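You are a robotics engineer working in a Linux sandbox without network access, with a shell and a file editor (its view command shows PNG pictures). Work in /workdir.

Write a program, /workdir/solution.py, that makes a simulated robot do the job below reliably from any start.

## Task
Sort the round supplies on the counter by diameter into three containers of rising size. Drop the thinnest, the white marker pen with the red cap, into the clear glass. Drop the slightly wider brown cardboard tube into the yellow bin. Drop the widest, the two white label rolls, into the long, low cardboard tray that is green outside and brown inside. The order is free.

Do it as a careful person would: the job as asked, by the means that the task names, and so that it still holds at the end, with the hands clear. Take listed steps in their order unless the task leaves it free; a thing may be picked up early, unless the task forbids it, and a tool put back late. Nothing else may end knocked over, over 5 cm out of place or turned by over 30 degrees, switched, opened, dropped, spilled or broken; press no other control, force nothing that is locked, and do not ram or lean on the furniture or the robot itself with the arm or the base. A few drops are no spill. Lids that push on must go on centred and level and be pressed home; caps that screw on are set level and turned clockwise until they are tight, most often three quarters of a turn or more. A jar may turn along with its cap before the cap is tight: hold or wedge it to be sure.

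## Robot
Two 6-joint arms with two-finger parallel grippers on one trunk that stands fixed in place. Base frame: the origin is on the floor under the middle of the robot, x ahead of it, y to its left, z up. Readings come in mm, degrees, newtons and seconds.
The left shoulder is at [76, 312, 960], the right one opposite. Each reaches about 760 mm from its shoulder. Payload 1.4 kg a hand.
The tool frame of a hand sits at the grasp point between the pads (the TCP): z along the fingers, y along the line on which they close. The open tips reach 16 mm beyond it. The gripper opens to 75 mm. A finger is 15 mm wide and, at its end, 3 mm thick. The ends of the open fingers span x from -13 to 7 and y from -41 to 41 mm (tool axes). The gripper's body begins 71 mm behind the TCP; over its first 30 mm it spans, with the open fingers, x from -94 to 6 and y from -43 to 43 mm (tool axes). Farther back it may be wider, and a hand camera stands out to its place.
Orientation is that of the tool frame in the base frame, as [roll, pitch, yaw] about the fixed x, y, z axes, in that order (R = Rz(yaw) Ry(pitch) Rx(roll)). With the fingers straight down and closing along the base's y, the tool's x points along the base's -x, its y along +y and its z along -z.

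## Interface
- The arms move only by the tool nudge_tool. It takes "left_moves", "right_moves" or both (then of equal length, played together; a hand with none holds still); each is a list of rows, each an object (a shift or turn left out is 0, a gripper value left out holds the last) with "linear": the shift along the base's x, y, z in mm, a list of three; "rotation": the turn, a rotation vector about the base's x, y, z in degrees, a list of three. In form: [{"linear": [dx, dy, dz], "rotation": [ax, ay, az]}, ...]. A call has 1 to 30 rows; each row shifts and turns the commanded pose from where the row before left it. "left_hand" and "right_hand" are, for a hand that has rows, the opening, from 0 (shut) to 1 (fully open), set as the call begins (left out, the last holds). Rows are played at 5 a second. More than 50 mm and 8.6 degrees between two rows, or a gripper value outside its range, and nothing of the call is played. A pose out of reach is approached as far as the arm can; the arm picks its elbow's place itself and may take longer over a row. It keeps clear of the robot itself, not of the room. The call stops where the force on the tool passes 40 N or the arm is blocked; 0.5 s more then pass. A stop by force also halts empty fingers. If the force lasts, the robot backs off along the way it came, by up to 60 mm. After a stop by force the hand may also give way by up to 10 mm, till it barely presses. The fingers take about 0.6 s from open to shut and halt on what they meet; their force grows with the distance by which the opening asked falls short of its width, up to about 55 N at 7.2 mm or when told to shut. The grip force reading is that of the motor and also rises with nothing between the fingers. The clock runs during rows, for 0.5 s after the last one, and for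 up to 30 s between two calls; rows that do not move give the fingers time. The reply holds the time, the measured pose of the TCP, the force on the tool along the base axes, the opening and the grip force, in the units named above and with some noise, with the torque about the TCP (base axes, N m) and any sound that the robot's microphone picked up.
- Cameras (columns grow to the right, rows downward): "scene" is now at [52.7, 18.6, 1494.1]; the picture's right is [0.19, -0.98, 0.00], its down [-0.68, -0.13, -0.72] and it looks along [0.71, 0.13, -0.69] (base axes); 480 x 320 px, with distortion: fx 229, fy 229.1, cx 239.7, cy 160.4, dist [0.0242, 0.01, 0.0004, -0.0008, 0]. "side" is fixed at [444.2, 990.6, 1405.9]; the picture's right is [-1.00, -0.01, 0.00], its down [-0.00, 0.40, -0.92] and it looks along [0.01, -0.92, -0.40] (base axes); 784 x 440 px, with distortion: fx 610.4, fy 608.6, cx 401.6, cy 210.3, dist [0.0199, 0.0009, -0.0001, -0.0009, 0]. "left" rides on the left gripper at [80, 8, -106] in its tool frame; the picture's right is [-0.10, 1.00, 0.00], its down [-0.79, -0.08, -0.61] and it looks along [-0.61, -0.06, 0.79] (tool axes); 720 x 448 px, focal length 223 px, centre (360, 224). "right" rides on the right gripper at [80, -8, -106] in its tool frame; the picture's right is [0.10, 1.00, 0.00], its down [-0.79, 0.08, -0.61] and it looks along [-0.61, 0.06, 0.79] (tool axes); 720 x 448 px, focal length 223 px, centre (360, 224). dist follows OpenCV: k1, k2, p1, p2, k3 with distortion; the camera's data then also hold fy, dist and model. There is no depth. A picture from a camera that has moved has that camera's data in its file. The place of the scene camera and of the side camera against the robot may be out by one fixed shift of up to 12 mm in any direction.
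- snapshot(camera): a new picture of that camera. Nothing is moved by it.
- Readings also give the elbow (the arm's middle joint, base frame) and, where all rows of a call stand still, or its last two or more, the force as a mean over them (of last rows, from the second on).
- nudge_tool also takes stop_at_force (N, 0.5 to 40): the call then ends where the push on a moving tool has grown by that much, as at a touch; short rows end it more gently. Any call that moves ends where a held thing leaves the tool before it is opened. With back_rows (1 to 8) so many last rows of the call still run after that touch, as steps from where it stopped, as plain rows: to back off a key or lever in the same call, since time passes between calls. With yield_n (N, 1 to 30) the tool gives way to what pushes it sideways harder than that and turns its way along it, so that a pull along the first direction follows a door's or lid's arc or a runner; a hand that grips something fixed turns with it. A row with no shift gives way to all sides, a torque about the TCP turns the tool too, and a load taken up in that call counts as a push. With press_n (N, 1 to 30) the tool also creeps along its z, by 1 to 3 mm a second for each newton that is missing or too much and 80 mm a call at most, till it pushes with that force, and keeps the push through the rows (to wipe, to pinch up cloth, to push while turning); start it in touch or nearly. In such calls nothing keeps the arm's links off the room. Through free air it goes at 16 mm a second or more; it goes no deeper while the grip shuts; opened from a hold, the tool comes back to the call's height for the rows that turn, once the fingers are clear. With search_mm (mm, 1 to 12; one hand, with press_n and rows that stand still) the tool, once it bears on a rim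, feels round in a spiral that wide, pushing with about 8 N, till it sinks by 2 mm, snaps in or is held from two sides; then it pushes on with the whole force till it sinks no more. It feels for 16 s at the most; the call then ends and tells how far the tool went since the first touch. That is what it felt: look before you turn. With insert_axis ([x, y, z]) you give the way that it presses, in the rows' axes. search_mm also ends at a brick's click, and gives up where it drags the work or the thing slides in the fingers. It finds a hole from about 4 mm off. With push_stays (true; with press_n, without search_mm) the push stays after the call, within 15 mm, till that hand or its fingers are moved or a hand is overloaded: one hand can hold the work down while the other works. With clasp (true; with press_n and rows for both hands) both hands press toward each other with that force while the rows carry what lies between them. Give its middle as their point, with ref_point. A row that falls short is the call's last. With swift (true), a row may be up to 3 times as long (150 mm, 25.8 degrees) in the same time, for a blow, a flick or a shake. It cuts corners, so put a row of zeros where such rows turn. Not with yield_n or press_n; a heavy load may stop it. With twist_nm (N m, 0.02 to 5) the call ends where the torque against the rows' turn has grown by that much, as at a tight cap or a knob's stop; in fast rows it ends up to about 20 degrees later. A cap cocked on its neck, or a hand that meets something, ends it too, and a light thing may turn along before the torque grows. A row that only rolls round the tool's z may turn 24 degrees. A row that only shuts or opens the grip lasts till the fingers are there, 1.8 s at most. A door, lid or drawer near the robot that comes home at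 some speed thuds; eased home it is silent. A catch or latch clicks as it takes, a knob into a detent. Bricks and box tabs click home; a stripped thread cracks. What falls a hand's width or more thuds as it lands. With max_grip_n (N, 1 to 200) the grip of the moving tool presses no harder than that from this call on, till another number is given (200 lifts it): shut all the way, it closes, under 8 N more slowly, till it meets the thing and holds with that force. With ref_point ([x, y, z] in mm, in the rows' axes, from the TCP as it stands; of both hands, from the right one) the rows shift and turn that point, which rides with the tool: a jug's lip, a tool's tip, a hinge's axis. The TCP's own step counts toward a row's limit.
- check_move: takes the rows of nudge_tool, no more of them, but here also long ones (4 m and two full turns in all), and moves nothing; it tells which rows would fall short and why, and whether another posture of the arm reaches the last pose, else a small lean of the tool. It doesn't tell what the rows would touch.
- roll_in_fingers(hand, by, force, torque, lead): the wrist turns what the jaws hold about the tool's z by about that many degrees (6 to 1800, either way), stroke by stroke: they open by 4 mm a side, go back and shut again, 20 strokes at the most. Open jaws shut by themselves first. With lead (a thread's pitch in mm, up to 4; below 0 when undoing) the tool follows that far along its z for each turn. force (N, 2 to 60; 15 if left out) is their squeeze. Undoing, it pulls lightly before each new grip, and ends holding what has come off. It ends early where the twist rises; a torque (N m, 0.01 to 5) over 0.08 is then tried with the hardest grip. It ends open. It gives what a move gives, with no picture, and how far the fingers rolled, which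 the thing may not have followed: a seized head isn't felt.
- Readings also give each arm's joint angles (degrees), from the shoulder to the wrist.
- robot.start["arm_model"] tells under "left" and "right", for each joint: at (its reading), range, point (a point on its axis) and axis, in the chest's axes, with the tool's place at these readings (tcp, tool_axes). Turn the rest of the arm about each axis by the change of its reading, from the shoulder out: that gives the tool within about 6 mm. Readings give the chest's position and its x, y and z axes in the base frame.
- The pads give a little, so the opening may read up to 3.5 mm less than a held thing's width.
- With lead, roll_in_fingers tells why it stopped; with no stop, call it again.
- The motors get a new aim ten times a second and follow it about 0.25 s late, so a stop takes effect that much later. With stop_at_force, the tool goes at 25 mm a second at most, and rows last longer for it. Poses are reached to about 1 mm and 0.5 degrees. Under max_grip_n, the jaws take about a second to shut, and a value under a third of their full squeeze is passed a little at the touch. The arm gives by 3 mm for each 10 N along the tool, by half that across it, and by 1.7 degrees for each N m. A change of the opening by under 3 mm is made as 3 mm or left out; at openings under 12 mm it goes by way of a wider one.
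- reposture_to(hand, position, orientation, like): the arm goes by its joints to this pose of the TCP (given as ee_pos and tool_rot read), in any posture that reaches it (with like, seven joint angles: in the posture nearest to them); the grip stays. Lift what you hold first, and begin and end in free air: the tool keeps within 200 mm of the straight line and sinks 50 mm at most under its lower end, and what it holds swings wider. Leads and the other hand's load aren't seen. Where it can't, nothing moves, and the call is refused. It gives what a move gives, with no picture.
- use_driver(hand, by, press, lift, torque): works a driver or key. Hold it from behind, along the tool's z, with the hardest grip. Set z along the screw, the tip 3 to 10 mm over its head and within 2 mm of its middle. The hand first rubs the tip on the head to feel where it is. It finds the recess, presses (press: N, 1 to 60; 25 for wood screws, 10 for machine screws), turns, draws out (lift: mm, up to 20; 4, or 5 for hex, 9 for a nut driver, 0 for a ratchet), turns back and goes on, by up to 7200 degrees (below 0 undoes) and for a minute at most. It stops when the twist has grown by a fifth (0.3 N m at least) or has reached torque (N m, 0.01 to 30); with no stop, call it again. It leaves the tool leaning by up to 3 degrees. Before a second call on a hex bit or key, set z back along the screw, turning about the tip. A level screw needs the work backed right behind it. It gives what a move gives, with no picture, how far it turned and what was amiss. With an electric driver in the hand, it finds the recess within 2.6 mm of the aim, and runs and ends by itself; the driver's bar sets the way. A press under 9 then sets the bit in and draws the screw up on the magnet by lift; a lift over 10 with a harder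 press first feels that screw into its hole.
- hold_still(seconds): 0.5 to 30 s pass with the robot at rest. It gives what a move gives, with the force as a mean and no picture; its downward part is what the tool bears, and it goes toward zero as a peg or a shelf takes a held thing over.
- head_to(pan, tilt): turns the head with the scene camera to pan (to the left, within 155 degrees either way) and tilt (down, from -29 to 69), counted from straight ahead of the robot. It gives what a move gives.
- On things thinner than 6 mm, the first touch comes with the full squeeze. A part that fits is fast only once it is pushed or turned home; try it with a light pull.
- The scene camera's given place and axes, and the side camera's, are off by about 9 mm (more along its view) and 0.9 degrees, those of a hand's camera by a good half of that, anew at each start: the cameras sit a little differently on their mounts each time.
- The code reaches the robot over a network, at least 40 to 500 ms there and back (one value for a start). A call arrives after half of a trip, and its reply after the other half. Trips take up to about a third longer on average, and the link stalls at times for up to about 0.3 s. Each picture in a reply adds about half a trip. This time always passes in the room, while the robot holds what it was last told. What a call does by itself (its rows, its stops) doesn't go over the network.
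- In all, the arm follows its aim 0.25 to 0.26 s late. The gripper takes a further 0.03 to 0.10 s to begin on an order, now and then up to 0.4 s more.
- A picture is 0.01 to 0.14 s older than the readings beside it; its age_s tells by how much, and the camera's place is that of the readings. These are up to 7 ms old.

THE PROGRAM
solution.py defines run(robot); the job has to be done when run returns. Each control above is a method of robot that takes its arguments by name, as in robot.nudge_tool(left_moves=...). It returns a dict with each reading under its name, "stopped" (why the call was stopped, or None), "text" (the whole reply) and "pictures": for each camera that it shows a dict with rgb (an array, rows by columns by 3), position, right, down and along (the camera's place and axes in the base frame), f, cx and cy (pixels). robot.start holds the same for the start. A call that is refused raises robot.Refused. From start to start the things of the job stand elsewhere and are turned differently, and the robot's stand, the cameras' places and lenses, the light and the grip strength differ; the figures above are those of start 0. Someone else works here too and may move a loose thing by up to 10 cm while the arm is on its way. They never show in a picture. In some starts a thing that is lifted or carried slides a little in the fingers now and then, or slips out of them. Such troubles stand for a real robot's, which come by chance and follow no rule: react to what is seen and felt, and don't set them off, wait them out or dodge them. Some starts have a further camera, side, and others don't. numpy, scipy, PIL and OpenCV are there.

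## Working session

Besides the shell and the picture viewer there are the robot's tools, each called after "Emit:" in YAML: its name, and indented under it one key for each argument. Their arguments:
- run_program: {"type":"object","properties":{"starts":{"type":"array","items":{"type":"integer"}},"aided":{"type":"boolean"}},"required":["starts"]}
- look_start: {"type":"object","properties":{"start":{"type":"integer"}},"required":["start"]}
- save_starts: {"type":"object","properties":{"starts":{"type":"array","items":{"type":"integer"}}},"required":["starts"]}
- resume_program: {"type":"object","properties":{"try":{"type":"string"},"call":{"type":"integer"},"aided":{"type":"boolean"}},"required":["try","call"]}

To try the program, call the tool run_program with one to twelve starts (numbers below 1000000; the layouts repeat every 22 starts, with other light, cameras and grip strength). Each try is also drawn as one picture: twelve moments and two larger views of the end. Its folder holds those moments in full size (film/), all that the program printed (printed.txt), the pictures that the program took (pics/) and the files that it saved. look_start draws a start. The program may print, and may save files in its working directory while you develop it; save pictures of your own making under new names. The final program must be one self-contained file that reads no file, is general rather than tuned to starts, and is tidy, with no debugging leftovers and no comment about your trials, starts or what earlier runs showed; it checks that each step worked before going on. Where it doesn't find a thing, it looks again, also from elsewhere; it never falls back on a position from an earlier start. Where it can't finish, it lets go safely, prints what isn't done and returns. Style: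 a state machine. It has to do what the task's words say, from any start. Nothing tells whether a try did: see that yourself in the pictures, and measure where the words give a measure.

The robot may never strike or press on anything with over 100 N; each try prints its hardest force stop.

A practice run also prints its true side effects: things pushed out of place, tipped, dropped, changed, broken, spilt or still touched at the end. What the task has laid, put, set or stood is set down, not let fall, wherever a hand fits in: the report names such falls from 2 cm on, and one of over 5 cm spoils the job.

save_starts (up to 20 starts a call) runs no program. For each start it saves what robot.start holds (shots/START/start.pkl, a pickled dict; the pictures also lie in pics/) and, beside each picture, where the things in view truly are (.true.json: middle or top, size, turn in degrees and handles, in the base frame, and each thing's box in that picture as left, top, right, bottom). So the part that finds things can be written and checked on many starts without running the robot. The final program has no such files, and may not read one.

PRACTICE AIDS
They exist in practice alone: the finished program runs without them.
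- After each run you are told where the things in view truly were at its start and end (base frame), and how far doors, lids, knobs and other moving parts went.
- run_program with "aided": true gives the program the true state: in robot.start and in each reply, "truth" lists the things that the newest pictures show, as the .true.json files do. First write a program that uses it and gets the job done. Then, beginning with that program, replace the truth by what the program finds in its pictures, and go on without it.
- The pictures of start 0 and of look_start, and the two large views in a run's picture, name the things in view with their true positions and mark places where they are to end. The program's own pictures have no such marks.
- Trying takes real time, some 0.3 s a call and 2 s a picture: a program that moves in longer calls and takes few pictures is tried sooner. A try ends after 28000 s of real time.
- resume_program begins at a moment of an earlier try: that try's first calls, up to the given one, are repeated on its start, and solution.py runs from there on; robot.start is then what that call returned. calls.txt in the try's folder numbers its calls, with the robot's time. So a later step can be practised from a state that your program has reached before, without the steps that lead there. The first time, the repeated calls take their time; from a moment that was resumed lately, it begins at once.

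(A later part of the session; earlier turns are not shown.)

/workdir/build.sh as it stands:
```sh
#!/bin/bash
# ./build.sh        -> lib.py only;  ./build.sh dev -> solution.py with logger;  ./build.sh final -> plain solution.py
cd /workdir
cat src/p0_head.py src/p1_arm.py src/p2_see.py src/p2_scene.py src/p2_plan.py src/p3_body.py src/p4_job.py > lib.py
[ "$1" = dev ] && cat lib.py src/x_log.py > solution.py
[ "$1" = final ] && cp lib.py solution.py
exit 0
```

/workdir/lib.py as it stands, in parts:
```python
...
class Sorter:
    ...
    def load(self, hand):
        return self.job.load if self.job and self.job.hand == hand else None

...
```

Emit:
run_program:
  starts: [62,56,64]
  aided: true

```text
start 62: the program ran to its end; ended at 246 s after 117 calls; force stops 0; side effects: none; picture: runs/020_start62/film.png
truly, at the start (base frame, mm): marker pen middle [458.0, 372.0, 869.0], turned 167.0 degrees; water glass middle [563.0, 276.0, 906.0], turned -28.0 degrees; spent label core middle [414.0, 25.0, 887.0], turned -92.0 degrees; returns bin middle [579.0, 2.0, 902.0], turned -89.0 degrees; label roll middle [412.0, -257.0, 887.0], turned 60.0 degrees; lip balm tray top [560.0, -280.0, 862.0], turned -90.0 degrees; label roll middle [418.0, -63.0, 887.0], turned 169.0 degrees; lip balm tray middle [560.0, -280.0, 890.0], turned -90.0 degrees; mint lip balm middle [700.0, 655.0, 877.0], turned -85.0 degrees; lemon swirl lid middle [700.0, 540.0, 883.0], turned -90.0 degrees; mint swirl lid middle [700.0, 465.0, 883.0], turned -90.0 degrees; price checker switch middle [656.0, 338.0, 899.0], turned to 12.0 degrees (shut -12.0, open 12.0); cash box key middle [672.0, -480.0, 946.0], turned to 0.0 degrees (shut 0.0, open 90.0);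 top supply chest drawer middle [694.0, -370.0, 744.0], slid to 0.0 (shut 0.0, open 615.0); lemon lip balm middle [705.0, 770.0, 877.0], turned -102.0 degrees; void key middle [656.0, 260.0, 898.0], slid to -0.0 (shut 0.0, open 3.0)
truly, at the end (base frame, mm): marker pen middle [580.0, 277.0, 934.0], turned 176.0 degrees; water glass middle [563.0, 276.0, 906.0], turned -28.0 degrees; spent label core middle [561.0, -2.0, 890.0], turned -53.0 degrees; returns bin middle [579.0, 2.0, 902.0], turned -89.0 degrees; label roll middle [559.0, -353.0, 890.0], turned 55.0 degrees; lip balm tray top [560.0, -280.0, 862.0], turned -90.0 degrees; label roll middle [565.0, -213.0, 890.0], turned 138.0 degrees; lip balm tray middle [560.0, -280.0, 890.0], turned -90.0 degrees; cash box key middle [672.0, -480.0, 946.0], turned to 0.0 degrees (shut 0.0, open 90.0); price checker switch middle [656.0, 338.0, 899.0], turned to 12.0 degrees (shut -12.0, open 12.0); void key middle [656.0, 260.0, 898.0], slid to -0.0 (shut 0.0, open 3.0); mint swirl lid middle [700.0, 465.0, 883.0], turned -90.0 degrees; mint lip balm tester middle [700.0, 465.0, 866.0], turned -90.0 degrees; cash box lid middle [737.0, -480.0, 950.0], turned to -0.0 degrees (shut 0.0, open 105.0); lemon swirl lid middle [700.0, 540.0, 883.0], turned -90.0 degrees; lemon lip balm tester middle [700.0, 540.0, 866.0], turned -90.0 degrees
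truly, parts that move: price checker switch turns from -12 (shut) to 12 (open) degrees: 12 at the start, 12 to 12 on the way, 12 at the end; cash box key turns from 0 (shut) to 90 (open) degrees: 0 at the start, 0 to 0 on the way, 0 at the end; top supply chest drawer slides from 0 (shut) to 615 (open) mm: 0 at the start, 0 to 0 on the way, 0 at the end; void key slides from 0 (shut) to 3 (open) mm: -0 at the start, -0 to -0 on the way, -0 at the end; clear key slides from 0 (shut) to 3 (open) mm: -0 at the start, -0 to -0 on the way, -0 at the end; print key slides from 0 (shut) to 3 (open) mm: -0 at the start, -0 to -0 on the way, -0 at the end; cash box lid turns from 0 (shut) to 105 (open) degrees: -0 at the start, -0 to -0 on the way, -0 at the end; right counter cupboard door turns from 0 (shut) to 108 (open) degrees: 0 at the start, 0 to 0 on the way, 0 at the end
Done: all supplies are in their containers.

start 56: the program ran to its end; ended at 271 s after 142 calls; force stops 0; side effects: none; picture: runs/020_start56/film.png
truly, at the start (base frame, mm): marker pen middle [609.0, 200.0, 869.0], turned -2.0 degrees; water glass middle [539.0, 116.0, 906.0], turned -110.0 degrees; spent label core middle [439.0, 31.0, 887.0], turned -20.0 degrees; returns bin middle [640.0, -60.0, 902.0], turned -90.0 degrees; label roll middle [469.0, -328.0, 887.0], turned -174.0 degrees; lip balm tray top [610.0, -330.0, 862.0], turned -90.0 degrees; label roll middle [481.0, -72.0, 887.0], turned -158.0 degrees; price checker switch middle [706.0, 288.0, 899.0], turned to 12.0 degrees (shut -12.0, open 12.0); lip balm tray middle [610.0, -330.0, 890.0], turned -90.0 degrees; void key middle [706.0, 210.0, 898.0], slid to -0.0 (shut 0.0, open 3.0); clear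 key middle [706.0, 150.0, 898.0], slid to -0.0 (shut 0.0, open 3.0); lemon swirl lid middle [750.0, 490.0, 883.0], turned -90.0 degrees; lemon lip balm tester middle [750.0, 490.0, 866.0], turned -90.0 degrees; left counter cupboard door middle [479.0, 299.0, 491.0], turned to 0.0 degrees (shut 0.0, open 108.0)
truly, at the end (base frame, mm): marker pen middle [534.0, 116.0, 940.0], turned -137.0 degrees; water glass middle [539.0, 116.0, 906.0], turned -110.0 degrees; spent label core middle [622.0, -62.0, 890.0], turned -19.0 degrees; returns bin middle [640.0, -60.0, 902.0], turned -90.0 degrees; label roll middle [614.0, -402.0, 890.0], turned -174.0 degrees; lip balm tray top [610.0, -330.0, 862.0], turned -90.0 degrees; label roll middle [610.0, -261.0, 890.0], turned 169.0 degrees; lip balm tray middle [610.0, -330.0, 890.0], turned -90.0 degrees; cash box key middle [722.0, -530.0, 946.0], turned to 0.0 degrees (shut 0.0, open 90.0); price checker switch middle [706.0, 288.0, 899.0], turned to 12.0 degrees (shut -12.0, open 12.0); mint swirl lid middle [750.0, 415.0, 883.0], turned -90.0 degrees; lemon swirl lid middle [750.0, 490.0, 883.0], turned -90.0 degrees; mint lip balm tester middle [750.0, 415.0, 866.0], turned -90.0 degrees; void key middle [706.0, 210.0, 898.0], slid to -0.0 (shut 0.0, open 3.0); lemon lip balm tester middle [750.0, 490.0, 866.0], turned -90.0 degrees
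truly, parts that move: price checker switch turns from -12 (shut) to 12 (open) degrees: 12 at the start, 12 to 12 on the way, 12 at the end; void key slides from 0 (shut) to 3 (open) mm: -0 at the start, -0 to -0 on the way, -0 at the end; clear key slides from 0 (shut) to 3 (open) mm: -0 at the start, -0 to -0 on the way, -0 at the end; left counter cupboard door turns from 0 (shut) to 108 (open) degrees: 0 at the start, 0 to 0 on the way, 0 at the end; print key slides from 0 (shut) to 3 (open) mm: -0 at the start, -0 to -0 on the way, -0 at the end; cash box key turns from 0 (shut) to 90 (open) degrees: 0 at the start, 0 to 0 on the way, 0 at the end; right counter cupboard door turns from 0 (shut) to 108 (open) degrees: 0 at the start, 0 to 0 on the way, 0 at the end; label printer lid turns from 0 (shut) to 110 (open) degrees: -0 at the start, -0 to -0 on the way, -0 at the end
The marker slipped out of the fingers.
Done: all supplies are in their containers.

start 64: the program ran to its end; ended at 254 s after 119 calls; force stops 0; side effects: none; picture: runs/020_start64/film.png
truly, at the start (base frame, mm): marker pen middle [620.0, 344.0, 869.0], turned 150.0 degrees; water glass middle [652.0, 214.0, 906.0], turned -114.0 degrees; spent label core middle [484.0, 160.0, 887.0], turned 13.0 degrees; returns bin middle [690.0, 40.0, 902.0], turned -90.0 degrees; label roll middle [532.0, -208.0, 887.0], turned -80.0 degrees; lip balm tray top [660.0, -230.0, 862.0], turned -90.0 degrees; label roll middle [508.0, -33.0, 887.0], turned -178.0 degrees; lip balm tray middle [660.0, -230.0, 890.0], turned -90.0 degrees; void key middle [756.0, 310.0, 898.0], slid to -0.0 (shut 0.0, open 3.0); clear key middle [756.0, 250.0, 898.0], slid to -0.0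 (shut 0.0, open 3.0); price checker switch middle [756.0, 388.0, 899.0], turned to 12.0 degrees (shut -12.0, open 12.0); cash box key middle [772.0, -430.0, 946.0], turned to 0.0 degrees (shut 0.0, open 90.0); top supply chest drawer middle [794.0, -320.0, 744.0], slid to 0.0 (shut 0.0, open 615.0); left counter cupboard door middle [529.0, 399.0, 491.0], turned to 0.0 degrees (shut 0.0, open 108.0)
truly, at the end (base frame, mm): marker pen middle [634.0, 227.0, 936.0], turned 146.0 degrees; water glass middle [652.0, 214.0, 906.0], turned -114.0 degrees; spent label core middle [674.0, 34.0, 890.0], turned 24.0 degrees; returns bin middle [690.0, 40.0, 902.0], turned -90.0 degrees; label roll middle [664.0, -301.0, 890.0], turned -85.0 degrees; lip balm tray top [660.0, -230.0, 862.0], turned -90.0 degrees; label roll middle [661.0, -160.0, 890.0], turned 160.0 degrees; lip balm tray middle [660.0, -230.0, 890.0], turned -90.0 degrees; cash box key middle [772.0, -430.0, 946.0], turned to 0.0 degrees (shut 0.0, open 90.0); price checker switch middle [756.0, 388.0, 899.0], turned to 12.0 degrees (shut -12.0, open 12.0); void key middle [756.0, 310.0, 898.0], slid to -0.0 (shut 0.0, open 3.0)
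truly, parts that move: void key slides from 0 (shut) to 3 (open) mm: -0 at the start, -0 to -0 on the way, -0 at the end; clear key slides from 0 (shut) to 3 (open) mm: -0 at the start, -0 to -0 on the way, -0 at the end; price checker switch turns from -12 (shut) to 12 (open) degrees: 12 at the start, 12 to 12 on the way, 12 at the end; cash box key turns from 0 (shut) to 90 (open) degrees: 0 at the start, 0 to 0 on the way, 0 at the end; top supply chest drawer slides from 0 (shut) to 615 (open) mm: 0 at the start, 0 to 0 on the way, 0 at the end; left counter cupboard door turns from 0 (shut) to 108 (open) degrees: 0 at the start, 0 to 0 on the way, 0 at the end; print key slides from 0 (shut) to 3 (open) mm: -0 at the start, -0 to -0 on the way, -0 at the end; cash box lid turns from 0 (shut) to 105 (open) degrees: -0 at the start, -0 to -0 on the way, -0 at the end
Done: all supplies are in their containers.
```

```bash
cd /workdir && ./build.sh final && python rep.py 020 && python t_slip.py 020 && cat > t_roll.py <<'E'
import glob,pickle,re,numpy as np,sys
from scipy.spatial.transform import Rotation as R
np.set_printoptions(suppress=True,precision=1,linewidth=200)
rows=[]
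for run in sorted(sum((glob.glob('runs/'+a+'*') for a in sys.argv[1:]),[])):
    txt=open(run+'/out.txt').read()
    for m in re.finditer(r'roll (left|right) .*?tilt (-?\d+).*?gap ([\d.]+) tcp \[(.*?)\].*?load ([\d.]+) \S+ \[(.*?)\] ang (-?\d+)',txt,re.S):
        rows.append((run[5:],m[2],m[3],m[4].split()[2],m[6],m[7]))
for r in rows: print(*r)
E
python t_roll.py 012 013 017 020; ls runs/019_start62/pics/*right.png | tr '\n' ' '
```

```text
020_start56 266s ok ok ok SURVEY CHOOSE APPROACH AIM GRIP LIFT LET_GO ok SURVEY CHOOSE FINISH | The marker slipped out of the fingers. / Done: all supplies are in their containers.
     track tube 0.84 roll 0.69 glass 0.37 bin 0.50 tray 0.61 marker 0.74 | min glass 0.49 | missing []
020_start62 238s ok ok ok ok SURVEY CHOOSE FINISH | Done: all supplies are in their containers.
     track tube 0.80 roll 0.67 bin 0.36 tray 0.35 marker 0.73 glass 0.47 | min glass 0.36 | missing ["['marker']"]
020_start64 247s ok ok ok ok SURVEY CHOOSE FINISH | Done: all supplies are in their containers.
     track tube 0.82 bin 0.35 glass 0.45 roll 0.63 tray 0.33 marker 0.59 | min glass 0.44 tube* 0.53 | missing []
020_start56 left gap 16.2 F 21.5 z 893.2 tilt -39 wF [1.8, 0.0, 3.6] | after lift gap 0.0 18.3 | [('LIFT', 'stopped in row 7 (left hand): the held thing left the tool; ')]
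020_start56 left gap 15.9 F 21.9 z 894.2 tilt -38 wF [0.3, 0.9, 2.8] | after lift gap 15.9 22.1 | []
020_start62 left gap 15.9 F 25.6 z 874.1 tilt -17 wF [4.0, 0.3, 4.5] | after lift gap 15.9 24.9 | []
020_start64 left gap 19.2 F 20.5 z 888.9 tilt -38 wF [-2.6, 0.1, 1.0] | after lift gap 19.2 20.0 | []
012_start0 35 57.9 894.4  3.9 -0.1  3.9 -131
012_start0 35 58.3 892.3 1.7 0.  3.  -137
012_start1 45 58.2 888.8  1.3 -0.3  1.6 -136
012_start1 45 57.9 891.3 2.7 0.1 2.8 -136
012_start4 40 58.0 892.  4.  -0.1  5.  -137
012_start4 50 58.0 892.4  1.5 -0.2  4.7 -130
012_start5 30 58.2 887.5 -0.2  1.2  1.7 -150
012_start5 30 58.2 891.1  1.6 -0.2  3.3 -151
012_start6 35 58.5 888.7 1.3 0.8 9.2 -138
012_start6 35 58.5 887.9  0.8 -0.3  1.3 -141
012_start7 20 58.1 890.6  0.6 -0.2  4.5 -160
012_start7 30 58.5 889.7 -0.5 -0.7  0.4 -141
012_start8 35 58.6 892.2  2.1 -1.2  2.5 -137
012_start8 45 58.0 893.6 3.9 0.2 2.2 -136
012_start9 35 58.6 888.5 -0.5  0.1  2.9 -140
012_start9 40 58.6 890.4 2.3 0.1 1.7 -140
013_start10 35 58.6 890. 0.8 0.3 4.6 -146
013_start10 35 74.9 886.4  2.5 -0.2  4.1 -137
013_start11 35 58.3 893. 1.3 0.6 5.  -137
013_start11 40 58.3 893.4  2.8 -0.2  6.  -136
013_start12 40 58.1 891.8  3.7 -0.1  1.  -137
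013_start12 40 58.1 893.  2.4 -0.   2.6 -136
013_start14 35 58.3 892.4  3.7 -0.7  5.3 -146
013_start14 45 58.5 891.2  0.5 -0.4  4.9 -136
013_start15 30 58.5 891.8 -0.8  0.1  1.3 -136
013_start15 25 58.1 895.4  1.8 -0.2  5.5 -155
013_start16 20 57.8 893.8  2.7 -0.4  6.9 -161
013_start16 35 58.1 893.  1.4 -0.7 14.5 -134
013_start17 45 57.8 893.1  4.7 -1.2  6.  -137
013_start17 50 58.0 893.1  6.5 -1.2  5.2 -130
013_start18 25 58.7 887.8 -0.6 -0.2  1.9 -155
013_start18 35 58.1 894.7 3.1 0.  5.5 -137
013_start19 50 57.7 894. 6.1 0.2 3.4 -131
013_start19 35 58.4 892.6  4.  -0.4  3.4 -138
013_start20 45 58.5 893.3  2.6 -0.2  7.4 -134
013_start20 50 58.1 892.9 1.8 1.  4.5 -131
017_start23 45 57.9 891.9 2.8 0.3 3.6 -136
017_start23 45 57.9 892.6 4.1 0.6 4.  -133
017_start28 50 58.1 892.  6.  -1.4  0.3 -139
017_start28 35 58.5 892.  3.4 -0.   5.2 -138
017_start32 45 58.3 893.5 7.3 0.  2.2 -137
017_start32 50 58.1 894.3  3.8 -0.1  4.7 -132
017_start36 35 58.4 891.1 2.5 0.8 5.2 -147
017_start36 40 58.4 892.7 2.7 0.6 2.9 -135
020_start56 45 58.0 892.7  4.7 -0.1  1.3 -139
020_start56 40 58.3 893.2  2.3 -0.   4.4 -139
020_start62 45 58.3 895.4  6.6 -0.3  3.3 -135
020_start62 45 58.0 895.2  3.3 -0.2  4.2 -136
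020_start64 45 58.2 895. 4.5 0.4 6.8 -133
020_start64 50 57.9 894.8  3.5  0.5 -0.4 -135
runs/019_start62/pics/000_right.png runs/019_start62/pics/005_right.png runs/019_start62/pics/008_right.png runs/019_start62/pics/012_right.png runs/019_start62/pics/015_right.png runs/019_start62/pics/048_right.png runs/019_start62/pics/052_right.png runs/019_start62/pics/056_right.png runs/019_start62/pics/070_right.png runs/019_start62/pics/073_right.png runs/019_start62/pics/077_right.png runs/019_start62/pics/091_right.png runs/019_start62/pics/094_right.png runs/019_start62/pics/099_right.png runs/019_start62/pics/105_right.png runs/019_start62/pics/108_right.png runs/019_start62/pics/111_right.png runs/019_start62/pics/116_right.png runs/019_start62/pics/120_right.png runs/019_start62/pics/123_right.png runs/019_start62/pics/127_right.png runs/019_start62/pics/134_right.png runs/019_start62/pics/136_right.png runs/019_start62/pics/142_right.png runs/019_start62/pics/148_right.png runs/019_start62/pics/151_right.png runs/019_start62/pics/154_right.png runs/019_start62/pics/180_right.png runs/019_start62/pics/183_right.png 
```

```bash
cd /workdir && cat > solution.py <<'E'
def run(robot):
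    s = robot.start
    print({k: v for k, v in s.items() if k.startswith("right_") and "joint" not in k and "elbow" not in k}, s.get("stopped"))
    v = robot.snapshot(camera="right")
    print([(t["name"], t.get("centre")) for t in v.get("truth", []) if t["name"] == "label roll"])
E
```

```text
(no output)
```

Emit:
resume_program:
  try: "019_start62"
  call: 48
  aided: true

```text
start 62: the program ran to its end; ended at 97 s after 1 calls; force stops 0; side effects: label roll is still touched; picture: runs/021_start62/film.png
truly, at the start (base frame, mm): marker pen middle [458.0, 372.0, 869.0], turned 167.0 degrees; water glass middle [563.0, 276.0, 906.0], turned -28.0 degrees; spent label core middle [414.0, 25.0, 887.0], turned -92.0 degrees; returns bin middle [579.0, 2.0, 902.0], turned -89.0 degrees; label roll middle [412.0, -257.0, 887.0], turned 60.0 degrees; lip balm tray top [560.0, -280.0, 862.0], turned -90.0 degrees; label roll middle [418.0, -63.0, 887.0], turned 169.0 degrees; lip balm tray middle [560.0, -280.0, 890.0], turned -90.0 degrees; mint lip balm middle [700.0, 655.0, 877.0], turned -85.0 degrees; lemon swirl lid middle [700.0, 540.0, 883.0], turned -90.0 degrees; mint swirl lid middle [700.0, 465.0, 883.0], turned -90.0 degrees; price checker switch middle [656.0, 338.0, 899.0], turned to 12.0 degrees (shut -12.0, open 12.0); cash box key middle [672.0, -480.0, 946.0], turned to 0.0 degrees (shut 0.0, open 90.0); top supply chest drawer middle [694.0, -370.0, 744.0], slid to 0.0 (shut 0.0, open 615.0); lemon lip balm middle [705.0, 770.0, 877.0], turned -102.0 degrees; void key middle [656.0, 260.0, 898.0], slid to -0.0 (shut 0.0, open 3.0)
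truly, at the end (base frame, mm): marker pen middle [458.0, 372.0, 869.0], turned 167.0 degrees; water glass middle [563.0, 276.0, 906.0], turned -28.0 degrees; spent label core middle [559.0, -3.0, 890.0], turned -54.0 degrees; returns bin middle [579.0, 2.0, 902.0], turned -89.0 degrees; label roll middle [412.0, -258.0, 887.0], turned 60.0 degrees; label roll middle [418.0, -63.0, 887.0], turned 169.0 degrees; lip balm tray middle [560.0, -280.0, 890.0], turned -90.0 degrees; top supply chest drawer middle [694.0, -370.0, 744.0], slid to 0.0 (shut 0.0, open 615.0); cash box key middle [672.0, -480.0, 946.0], turned to 0.0 degrees (shut 0.0, open 90.0); price checker switch middle [656.0, 338.0, 899.0], turned to 12.0 degrees (shut -12.0, open 12.0); stock card middle [770.0, -280.0, 860.0], turned -90.0 degrees; void key middle [656.0, 260.0, 898.0], slid to -0.0 (shut 0.0, open 3.0); mint swirl lid middle [700.0, 465.0, 883.0], turned -90.0 degrees; cash box middle [740.0, -480.0, 897.0], turned -90.0 degrees; cash box lid middle [737.0, -480.0, 950.0], turned to -0.0 degrees (shut 0.0, open 105.0); lemon swirl lid middle [700.0, 540.0, 883.0], turned -90.0 degrees
truly, parts that move: price checker switch turns from -12 (shut) to 12 (open) degrees: 12 at the start, 12 to 12 on the way, 12 at the end; cash box key turns from 0 (shut) to 90 (open) degrees: 0 at the start, 0 to 0 on the way, 0 at the end; top supply chest drawer slides from 0 (shut) to 615 (open) mm: 0 at the start, 0 to 0 on the way, 0 at the end; void key slides from 0 (shut) to 3 (open) mm: -0 at the start, -0 to -0 on the way, -0 at the end; clear key slides from 0 (shut) to 3 (open) mm: -0 at the start, -0 to -0 on the way, -0 at the end; print key slides from 0 (shut) to 3 (open) mm: -0 at the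 start, -0 to -0 on the way, -0 at the end; cash box lid turns from 0 (shut) to 105 (open) degrees: -0 at the start, -0 to -0 on the way, -0 at the end; right counter cupboard door turns from 0 (shut) to 108 (open) degrees: 0 at the start, 0 to 0 on the way, 0 at the end
{'right_ee_pos': [412.2, -257.4, 893.4], 'right_tool_rot': [-179.6, 25.5, -173.8], 'right_wrist_force': [-1.3, 2.1, -0.3], 'right_mean force': [-1.74, 0.39, 0.14], 'right_torque': [-0.04, -0.06, -0.02], 'right_finger_gap': 58.5, 'right_grip_force': 17.0} None
[('label roll', [412.0, -258.0, 887.0]), ('label roll', [418.0, -63.0, 887.0])]
```

Emit:
resume_program:
  try: "019_start62"
  call: 64
  aided: true

```text
start 62: the program ran to its end; ended at 130 s after 1 calls; force stops 0; side effects: label roll is still touched; picture: runs/022_start62/film.png
truly, at the start (base frame, mm): marker pen middle [458.0, 372.0, 869.0], turned 167.0 degrees; water glass middle [563.0, 276.0, 906.0], turned -28.0 degrees; spent label core middle [414.0, 25.0, 887.0], turned -92.0 degrees; returns bin middle [579.0, 2.0, 902.0], turned -89.0 degrees; label roll middle [412.0, -257.0, 887.0], turned 60.0 degrees; lip balm tray top [560.0, -280.0, 862.0], turned -90.0 degrees; label roll middle [418.0, -63.0, 887.0], turned 169.0 degrees; lip balm tray middle [560.0, -280.0, 890.0], turned -90.0 degrees; mint lip balm middle [700.0, 655.0, 877.0], turned -85.0 degrees; lemon swirl lid middle [700.0, 540.0, 883.0], turned -90.0 degrees; mint swirl lid middle [700.0, 465.0, 883.0], turned -90.0 degrees; price checker switch middle [656.0, 338.0, 899.0], turned to 12.0 degrees (shut -12.0, open 12.0); cash box key middle [672.0, -480.0, 946.0], turned to 0.0 degrees (shut 0.0, open 90.0); top supply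 chest drawer middle [694.0, -370.0, 744.0], slid to 0.0 (shut 0.0, open 615.0); lemon lip balm middle [705.0, 770.0, 877.0], turned -102.0 degrees; void key middle [656.0, 260.0, 898.0], slid to -0.0 (shut 0.0, open 3.0)
truly, at the end (base frame, mm): marker pen middle [458.0, 372.0, 869.0], turned 167.0 degrees; water glass middle [563.0, 276.0, 906.0], turned -28.0 degrees; spent label core middle [559.0, -3.0, 890.0], turned -54.0 degrees; returns bin middle [579.0, 2.0, 902.0], turned -89.0 degrees; label roll middle [402.0, -262.0, 887.0], turned 60.0 degrees; label roll middle [418.0, -63.0, 887.0], turned 169.0 degrees; lip balm tray middle [560.0, -280.0, 890.0], turned -90.0 degrees; top supply chest drawer middle [694.0, -370.0, 744.0], slid to 0.0 (shut 0.0, open 615.0); cash box key middle [672.0, -480.0, 946.0], turned to 0.0 degrees (shut 0.0, open 90.0); price checker switch middle [656.0, 338.0, 899.0], turned to 12.0 degrees (shut -12.0, open 12.0); stock card middle [770.0, -280.0, 860.0], turned -90.0 degrees; void key middle [656.0, 260.0, 898.0], slid to -0.0 (shut 0.0, open 3.0); mint swirl lid middle [700.0, 465.0, 883.0], turned -90.0 degrees; cash box middle [740.0, -480.0, 897.0], turned -90.0 degrees; cash box lid middle [737.0, -480.0, 950.0], turned to -0.0 degrees (shut 0.0, open 105.0); mint lip balm tester middle [700.0, 465.0, 866.0], turned -90.0 degrees
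truly, parts that move: price checker switch turns from -12 (shut) to 12 (open) degrees: 12 at the start, 12 to 12 on the way, 12 at the end; cash box key turns from 0 (shut) to 90 (open) degrees: 0 at the start, 0 to 0 on the way, 0 at the end; top supply chest drawer slides from 0 (shut) to 615 (open) mm: 0 at the start, 0 to 0 on the way, 0 at the end; void key slides from 0 (shut) to 3 (open) mm: -0 at the start, -0 to -0 on the way, -0 at the end; cash box lid turns from 0 (shut) to 105 (open) degrees: -0 at the start, -0 to -0 on the way, -0 at the end; clear key slides from 0 (shut) to 3 (open) mm: -0 at the start, -0 to -0 on the way, -0 at the end; print key slides from 0 (shut) to 3 (open) mm: -0 at the start, -0 to -0 on the way, -0 at the end
{'right_ee_pos': [413.0, -259.6, 897.9], 'right_tool_rot': [-179.6, 36.4, -175.0], 'right_wrist_force': [0.7, 2.0, 1.3], 'right_mean force': [-0.84, -0.24, 0.8], 'right_torque': [-0.04, 0.04, -0.02], 'right_finger_gap': 56.9, 'right_grip_force': 20.1} None
[('label roll', [402.0, -262.0, 887.0]), ('label roll', [418.0, -63.0, 887.0])]
```

```bash
cd /workdir && ls runs/019_start62/pics | sed -n 1,200p | grep png | tr '\n' ' '; python - <<'E'
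from PIL import Image
import json
fs=['056','070','073','077','091','094','099']
M=Image.new('RGB',(720*2,448*2))
for i,f in enumerate(['056','077','094','099']):
    M.paste(Image.open(f'runs/019_start62/pics/{f}_right.png').convert('RGB'),(720*(i%2),448*(i//2)))
    print(f,json.load(open(f'runs/019_start62/pics/{f}_right.json')))
M.save('tmp62.png')
E
```

```text
000_left.png 000_right.png 000_scene.png 000_side.png 004_left.png 005_right.png 007_left.png 008_right.png 011_left.png 012_right.png 014_left.png 015_right.png 023_left.png 032_left.png 034_left.png 038_left.png 043_left.png 047_left.png 048_right.png 051_left.png 052_right.png 056_right.png 069_left.png 070_right.png 072_left.png 073_right.png 077_right.png 090_left.png 091_right.png 093_left.png 094_right.png 099_right.png 105_right.png 108_right.png 111_right.png 116_right.png 118_left.png 120_right.png 122_left.png 123_right.png 127_right.png 134_right.png 136_right.png 142_right.png 148_right.png 150_left.png 151_right.png 153_left.png 154_right.png 159_left.png 164_left.png 166_left.png 170_left.png 175_left.png 179_left.png 180_right.png 182_left.png 183_right.png 056 {'position': [298.2, -272.6, 1025.7], 'right': [-0.1814, 0.9826, -0.039], 'down': [0.4451, 0.1174, 0.8877], 'along': [0.8769, 0.1437, -0.4587], 'f': 223.2, 'cx': 360.0, 'cy': 224.0, 'age_s': 0.029}
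077 {'position': [286.5, -275.5, 1005.9], 'right': [-0.1629, 0.9852, -0.0527], 'down': [0.2849, 0.098, 0.9536], 'along': [0.9446, 0.1403, -0.2967], 'f': 223.2, 'cx': 360.0, 'cy': 224.0, 'age_s': 0.025}
094 {'position': [290.3, -222.2, 1112.0], 'right': [-0.0552, 0.9971, -0.0512], 'down': [0.5312, 0.0728, 0.8442], 'along': [0.8454, 0.0194, -0.5336], 'f': 223.2, 'cx': 360.0, 'cy': 224.0, 'age_s': 0.039}
099 {'position': [280.8, -280.9, 1004.4], 'right': [-0.1584, 0.9859, -0.0529], 'down': [0.2737, 0.0954, 0.957], 'along': [0.9486, 0.1371, -0.285], 'f': 223.2, 'cx': 360.0, 'cy': 224.0, 'age_s': 0.046}
```

View /workdir/tmp62.png

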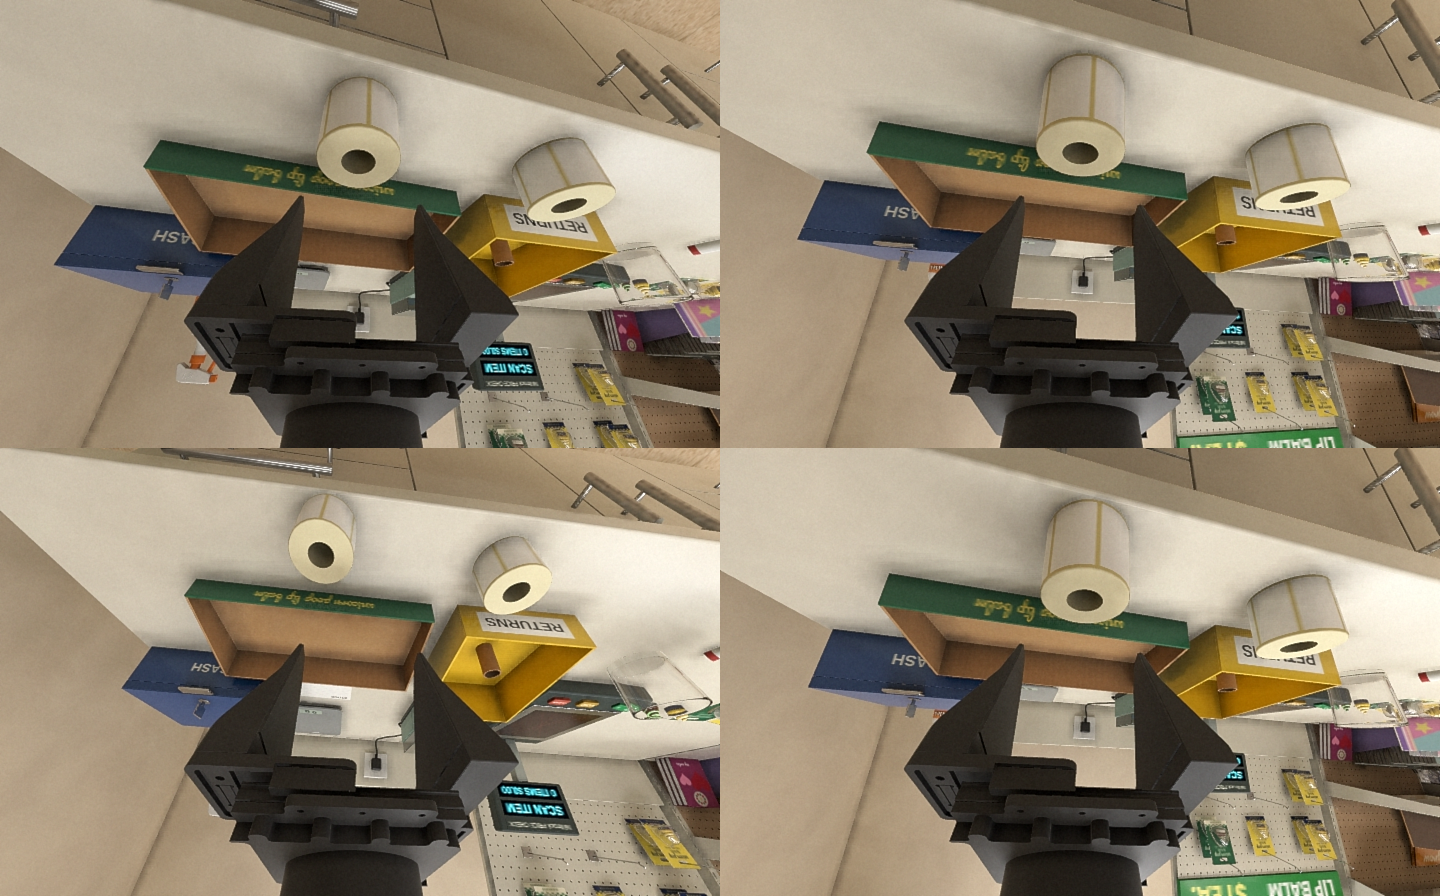

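Emit:
resume_program:
  try: "019_start62"
  call: 60
  aided: true

```text
start 62: the program ran to its end; ended at 120 s after 1 calls; force stops 0; side effects: none; picture: runs/023_start62/film.png
truly, at the start (base frame, mm): marker pen middle [458.0, 372.0, 869.0], turned 167.0 degrees; water glass middle [563.0, 276.0, 906.0], turned -28.0 degrees; spent label core middle [414.0, 25.0, 887.0], turned -92.0 degrees; returns bin middle [579.0, 2.0, 902.0], turned -89.0 degrees; label roll middle [412.0, -257.0, 887.0], turned 60.0 degrees; lip balm tray top [560.0, -280.0, 862.0], turned -90.0 degrees; label roll middle [418.0, -63.0, 887.0], turned 169.0 degrees; lip balm tray middle [560.0, -280.0, 890.0], turned -90.0 degrees; mint lip balm middle [700.0, 655.0, 877.0], turned -85.0 degrees; lemon swirl lid middle [700.0, 540.0, 883.0], turned -90.0 degrees; mint swirl lid middle [700.0, 465.0, 883.0], turned -90.0 degrees; price checker switch middle [656.0, 338.0, 899.0], turned to 12.0 degrees (shut -12.0, open 12.0); cash box key middle [672.0, -480.0, 946.0], turned to 0.0 degrees (shut 0.0, open 90.0); top supply chest drawer middle [694.0, -370.0, 744.0], slid to 0.0 (shut 0.0, open 615.0); lemon lip balm middle [705.0, 770.0, 877.0], turned -102.0 degrees; void key middle [656.0, 260.0, 898.0], slid to -0.0 (shut 0.0, open 3.0)
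truly, at the end (base frame, mm): marker pen middle [458.0, 372.0, 869.0], turned 167.0 degrees; water glass middle [563.0, 276.0, 906.0], turned -28.0 degrees; spent label core middle [559.0, -3.0, 890.0], turned -54.0 degrees; returns bin middle [579.0, 2.0, 902.0], turned -89.0 degrees; label roll middle [402.0, -260.0, 887.0], turned 60.0 degrees; lip balm tray top [560.0, -280.0, 862.0], turned -90.0 degrees; label roll middle [418.0, -63.0, 887.0], turned 169.0 degrees; lip balm tray middle [560.0, -280.0, 890.0], turned -90.0 degrees; cash box key middle [672.0, -480.0, 946.0], turned to 0.0 degrees (shut 0.0, open 90.0); price checker switch middle [656.0, 338.0, 899.0], turned to 12.0 degrees (shut -12.0, open 12.0); stock card middle [770.0, -280.0, 860.0], turned -90.0 degrees; top supply chest drawer middle [694.0, -370.0, 744.0], slid to 0.0 (shut 0.0, open 615.0); void key middle [656.0, 260.0, 898.0], slid to -0.0 (shut 0.0, open 3.0); mint swirl lid middle [700.0, 465.0, 883.0], turned -90.0 degrees; cash box lid middle [737.0, -480.0, 950.0], turned to -0.0 degrees (shut 0.0, open 105.0); mint lip balm tester middle [700.0, 465.0, 866.0], turned -90.0 degrees
truly, parts that move: price checker switch turns from -12 (shut) to 12 (open) degrees: 12 at the start, 12 to 12 on the way, 12 at the end; cash box key turns from 0 (shut) to 90 (open) degrees: 0 at the start, 0 to 0 on the way, 0 at the end; top supply chest drawer slides from 0 (shut) to 615 (open) mm: 0 at the start, 0 to 0 on the way, 0 at the end; void key slides from 0 (shut) to 3 (open) mm: -0 at the start, -0 to -0 on the way, -0 at the end; cash box lid turns from 0 (shut) to 105 (open) degrees: -0 at the start, -0 to -0 on the way, -0 at the end; clear key slides from 0 (shut) to 3 (open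) mm: -0 at the start, -0 to -0 on the way, -0 at the end; print key slides from 0 (shut) to 3 (open) mm: -0 at the start, -0 to -0 on the way, -0 at the end
{'right_ee_pos': [412.4, -255.5, 967.3], 'right_tool_rot': [179.9, 36.0, -175.1], 'right_wrist_force': [3.5, 1.5, 1.6], 'right_torque': [-0.06, 0.04, -0.06], 'right_finger_gap': 74.5, 'right_grip_force': 0.1} None
[('label roll', [402.0, -260.0, 887.0]), ('label roll', [418.0, -63.0, 887.0])]
```

Emit:
resume_program:
  try: "019_start62"
  call: 63
  aided: true

```text
start 62: the program ran to its end; ended at 128 s after 1 calls; force stops 0; side effects: none; picture: runs/024_start62/film.png
truly, at the start (base frame, mm): marker pen middle [458.0, 372.0, 869.0], turned 167.0 degrees; water glass middle [563.0, 276.0, 906.0], turned -28.0 degrees; spent label core middle [414.0, 25.0, 887.0], turned -92.0 degrees; returns bin middle [579.0, 2.0, 902.0], turned -89.0 degrees; label roll middle [412.0, -257.0, 887.0], turned 60.0 degrees; lip balm tray top [560.0, -280.0, 862.0], turned -90.0 degrees; label roll middle [418.0, -63.0, 887.0], turned 169.0 degrees; lip balm tray middle [560.0, -280.0, 890.0], turned -90.0 degrees; mint lip balm middle [700.0, 655.0, 877.0], turned -85.0 degrees; lemon swirl lid middle [700.0, 540.0, 883.0], turned -90.0 degrees; mint swirl lid middle [700.0, 465.0, 883.0], turned -90.0 degrees; price checker switch middle [656.0, 338.0, 899.0], turned to 12.0 degrees (shut -12.0, open 12.0); cash box key middle [672.0, -480.0, 946.0], turned to 0.0 degrees (shut 0.0, open 90.0); top supply chest drawer middle [694.0, -370.0, 744.0], slid to 0.0 (shut 0.0, open 615.0); lemon lip balm middle [705.0, 770.0, 877.0], turned -102.0 degrees; void key middle [656.0, 260.0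, 898.0], slid to -0.0 (shut 0.0, open 3.0)
truly, at the end (base frame, mm): marker pen middle [458.0, 372.0, 869.0], turned 167.0 degrees; water glass middle [563.0, 276.0, 906.0], turned -28.0 degrees; spent label core middle [559.0, -3.0, 890.0], turned -54.0 degrees; returns bin middle [579.0, 2.0, 902.0], turned -89.0 degrees; label roll middle [402.0, -260.0, 887.0], turned 60.0 degrees; label roll middle [418.0, -63.0, 887.0], turned 169.0 degrees; lip balm tray middle [560.0, -280.0, 890.0], turned -90.0 degrees; top supply chest drawer middle [694.0, -370.0, 744.0], slid to 0.0 (shut 0.0, open 615.0); cash box key middle [672.0, -480.0, 946.0], turned to 0.0 degrees (shut 0.0, open 90.0); price checker switch middle [656.0, 338.0, 899.0], turned to 12.0 degrees (shut -12.0, open 12.0); stock card middle [770.0, -280.0, 860.0], turned -90.0 degrees; void key middle [656.0, 260.0, 898.0], slid to -0.0 (shut 0.0, open 3.0); mint swirl lid middle [700.0, 465.0, 883.0], turned -90.0 degrees; cash box middle [740.0, -480.0, 897.0], turned -90.0 degrees; cash box lid middle [737.0, -480.0, 950.0], turned to -0.0 degrees (shut 0.0, open 105.0); mint lip balm tester middle [700.0, 465.0, 866.0], turned -90.0 degrees
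truly, parts that move: price checker switch turns from -12 (shut) to 12 (open) degrees: 12 at the start, 12 to 12 on the way, 12 at the end; cash box key turns from 0 (shut) to 90 (open) degrees: 0 at the start, 0 to 0 on the way, 0 at the end; top supply chest drawer slides from 0 (shut) to 615 (open) mm: 0 at the start, 0 to 0 on the way, 0 at the end; void key slides from 0 (shut) to 3 (open) mm: -0 at the start, -0 to -0 on the way, -0 at the end; cash box lid turns from 0 (shut) to 105 (open) degrees: -0 at the start, -0 to -0 on the way, -0 at the end
{'right_ee_pos': [412.9, -258.9, 897.9], 'right_tool_rot': [-179.5, 36.4, -174.8], 'right_wrist_force': [-0.9, 0.8, 0.5], 'right_mean force': [-0.6, -0.81, 1.05], 'right_torque': [-0.04, -0.01, 0.04], 'right_finger_gap': 74.5, 'right_grip_force': 0.1} None
[('label roll', [402.0, -260.0, 887.0]), ('label roll', [418.0, -63.0, 887.0])]
```

```bash
cd /workdir && ./build.sh final && cmp solution.py final_v1.py && md5sum solution.py
```

```text
fe073558840671c127429685e65bad43  solution.py
```

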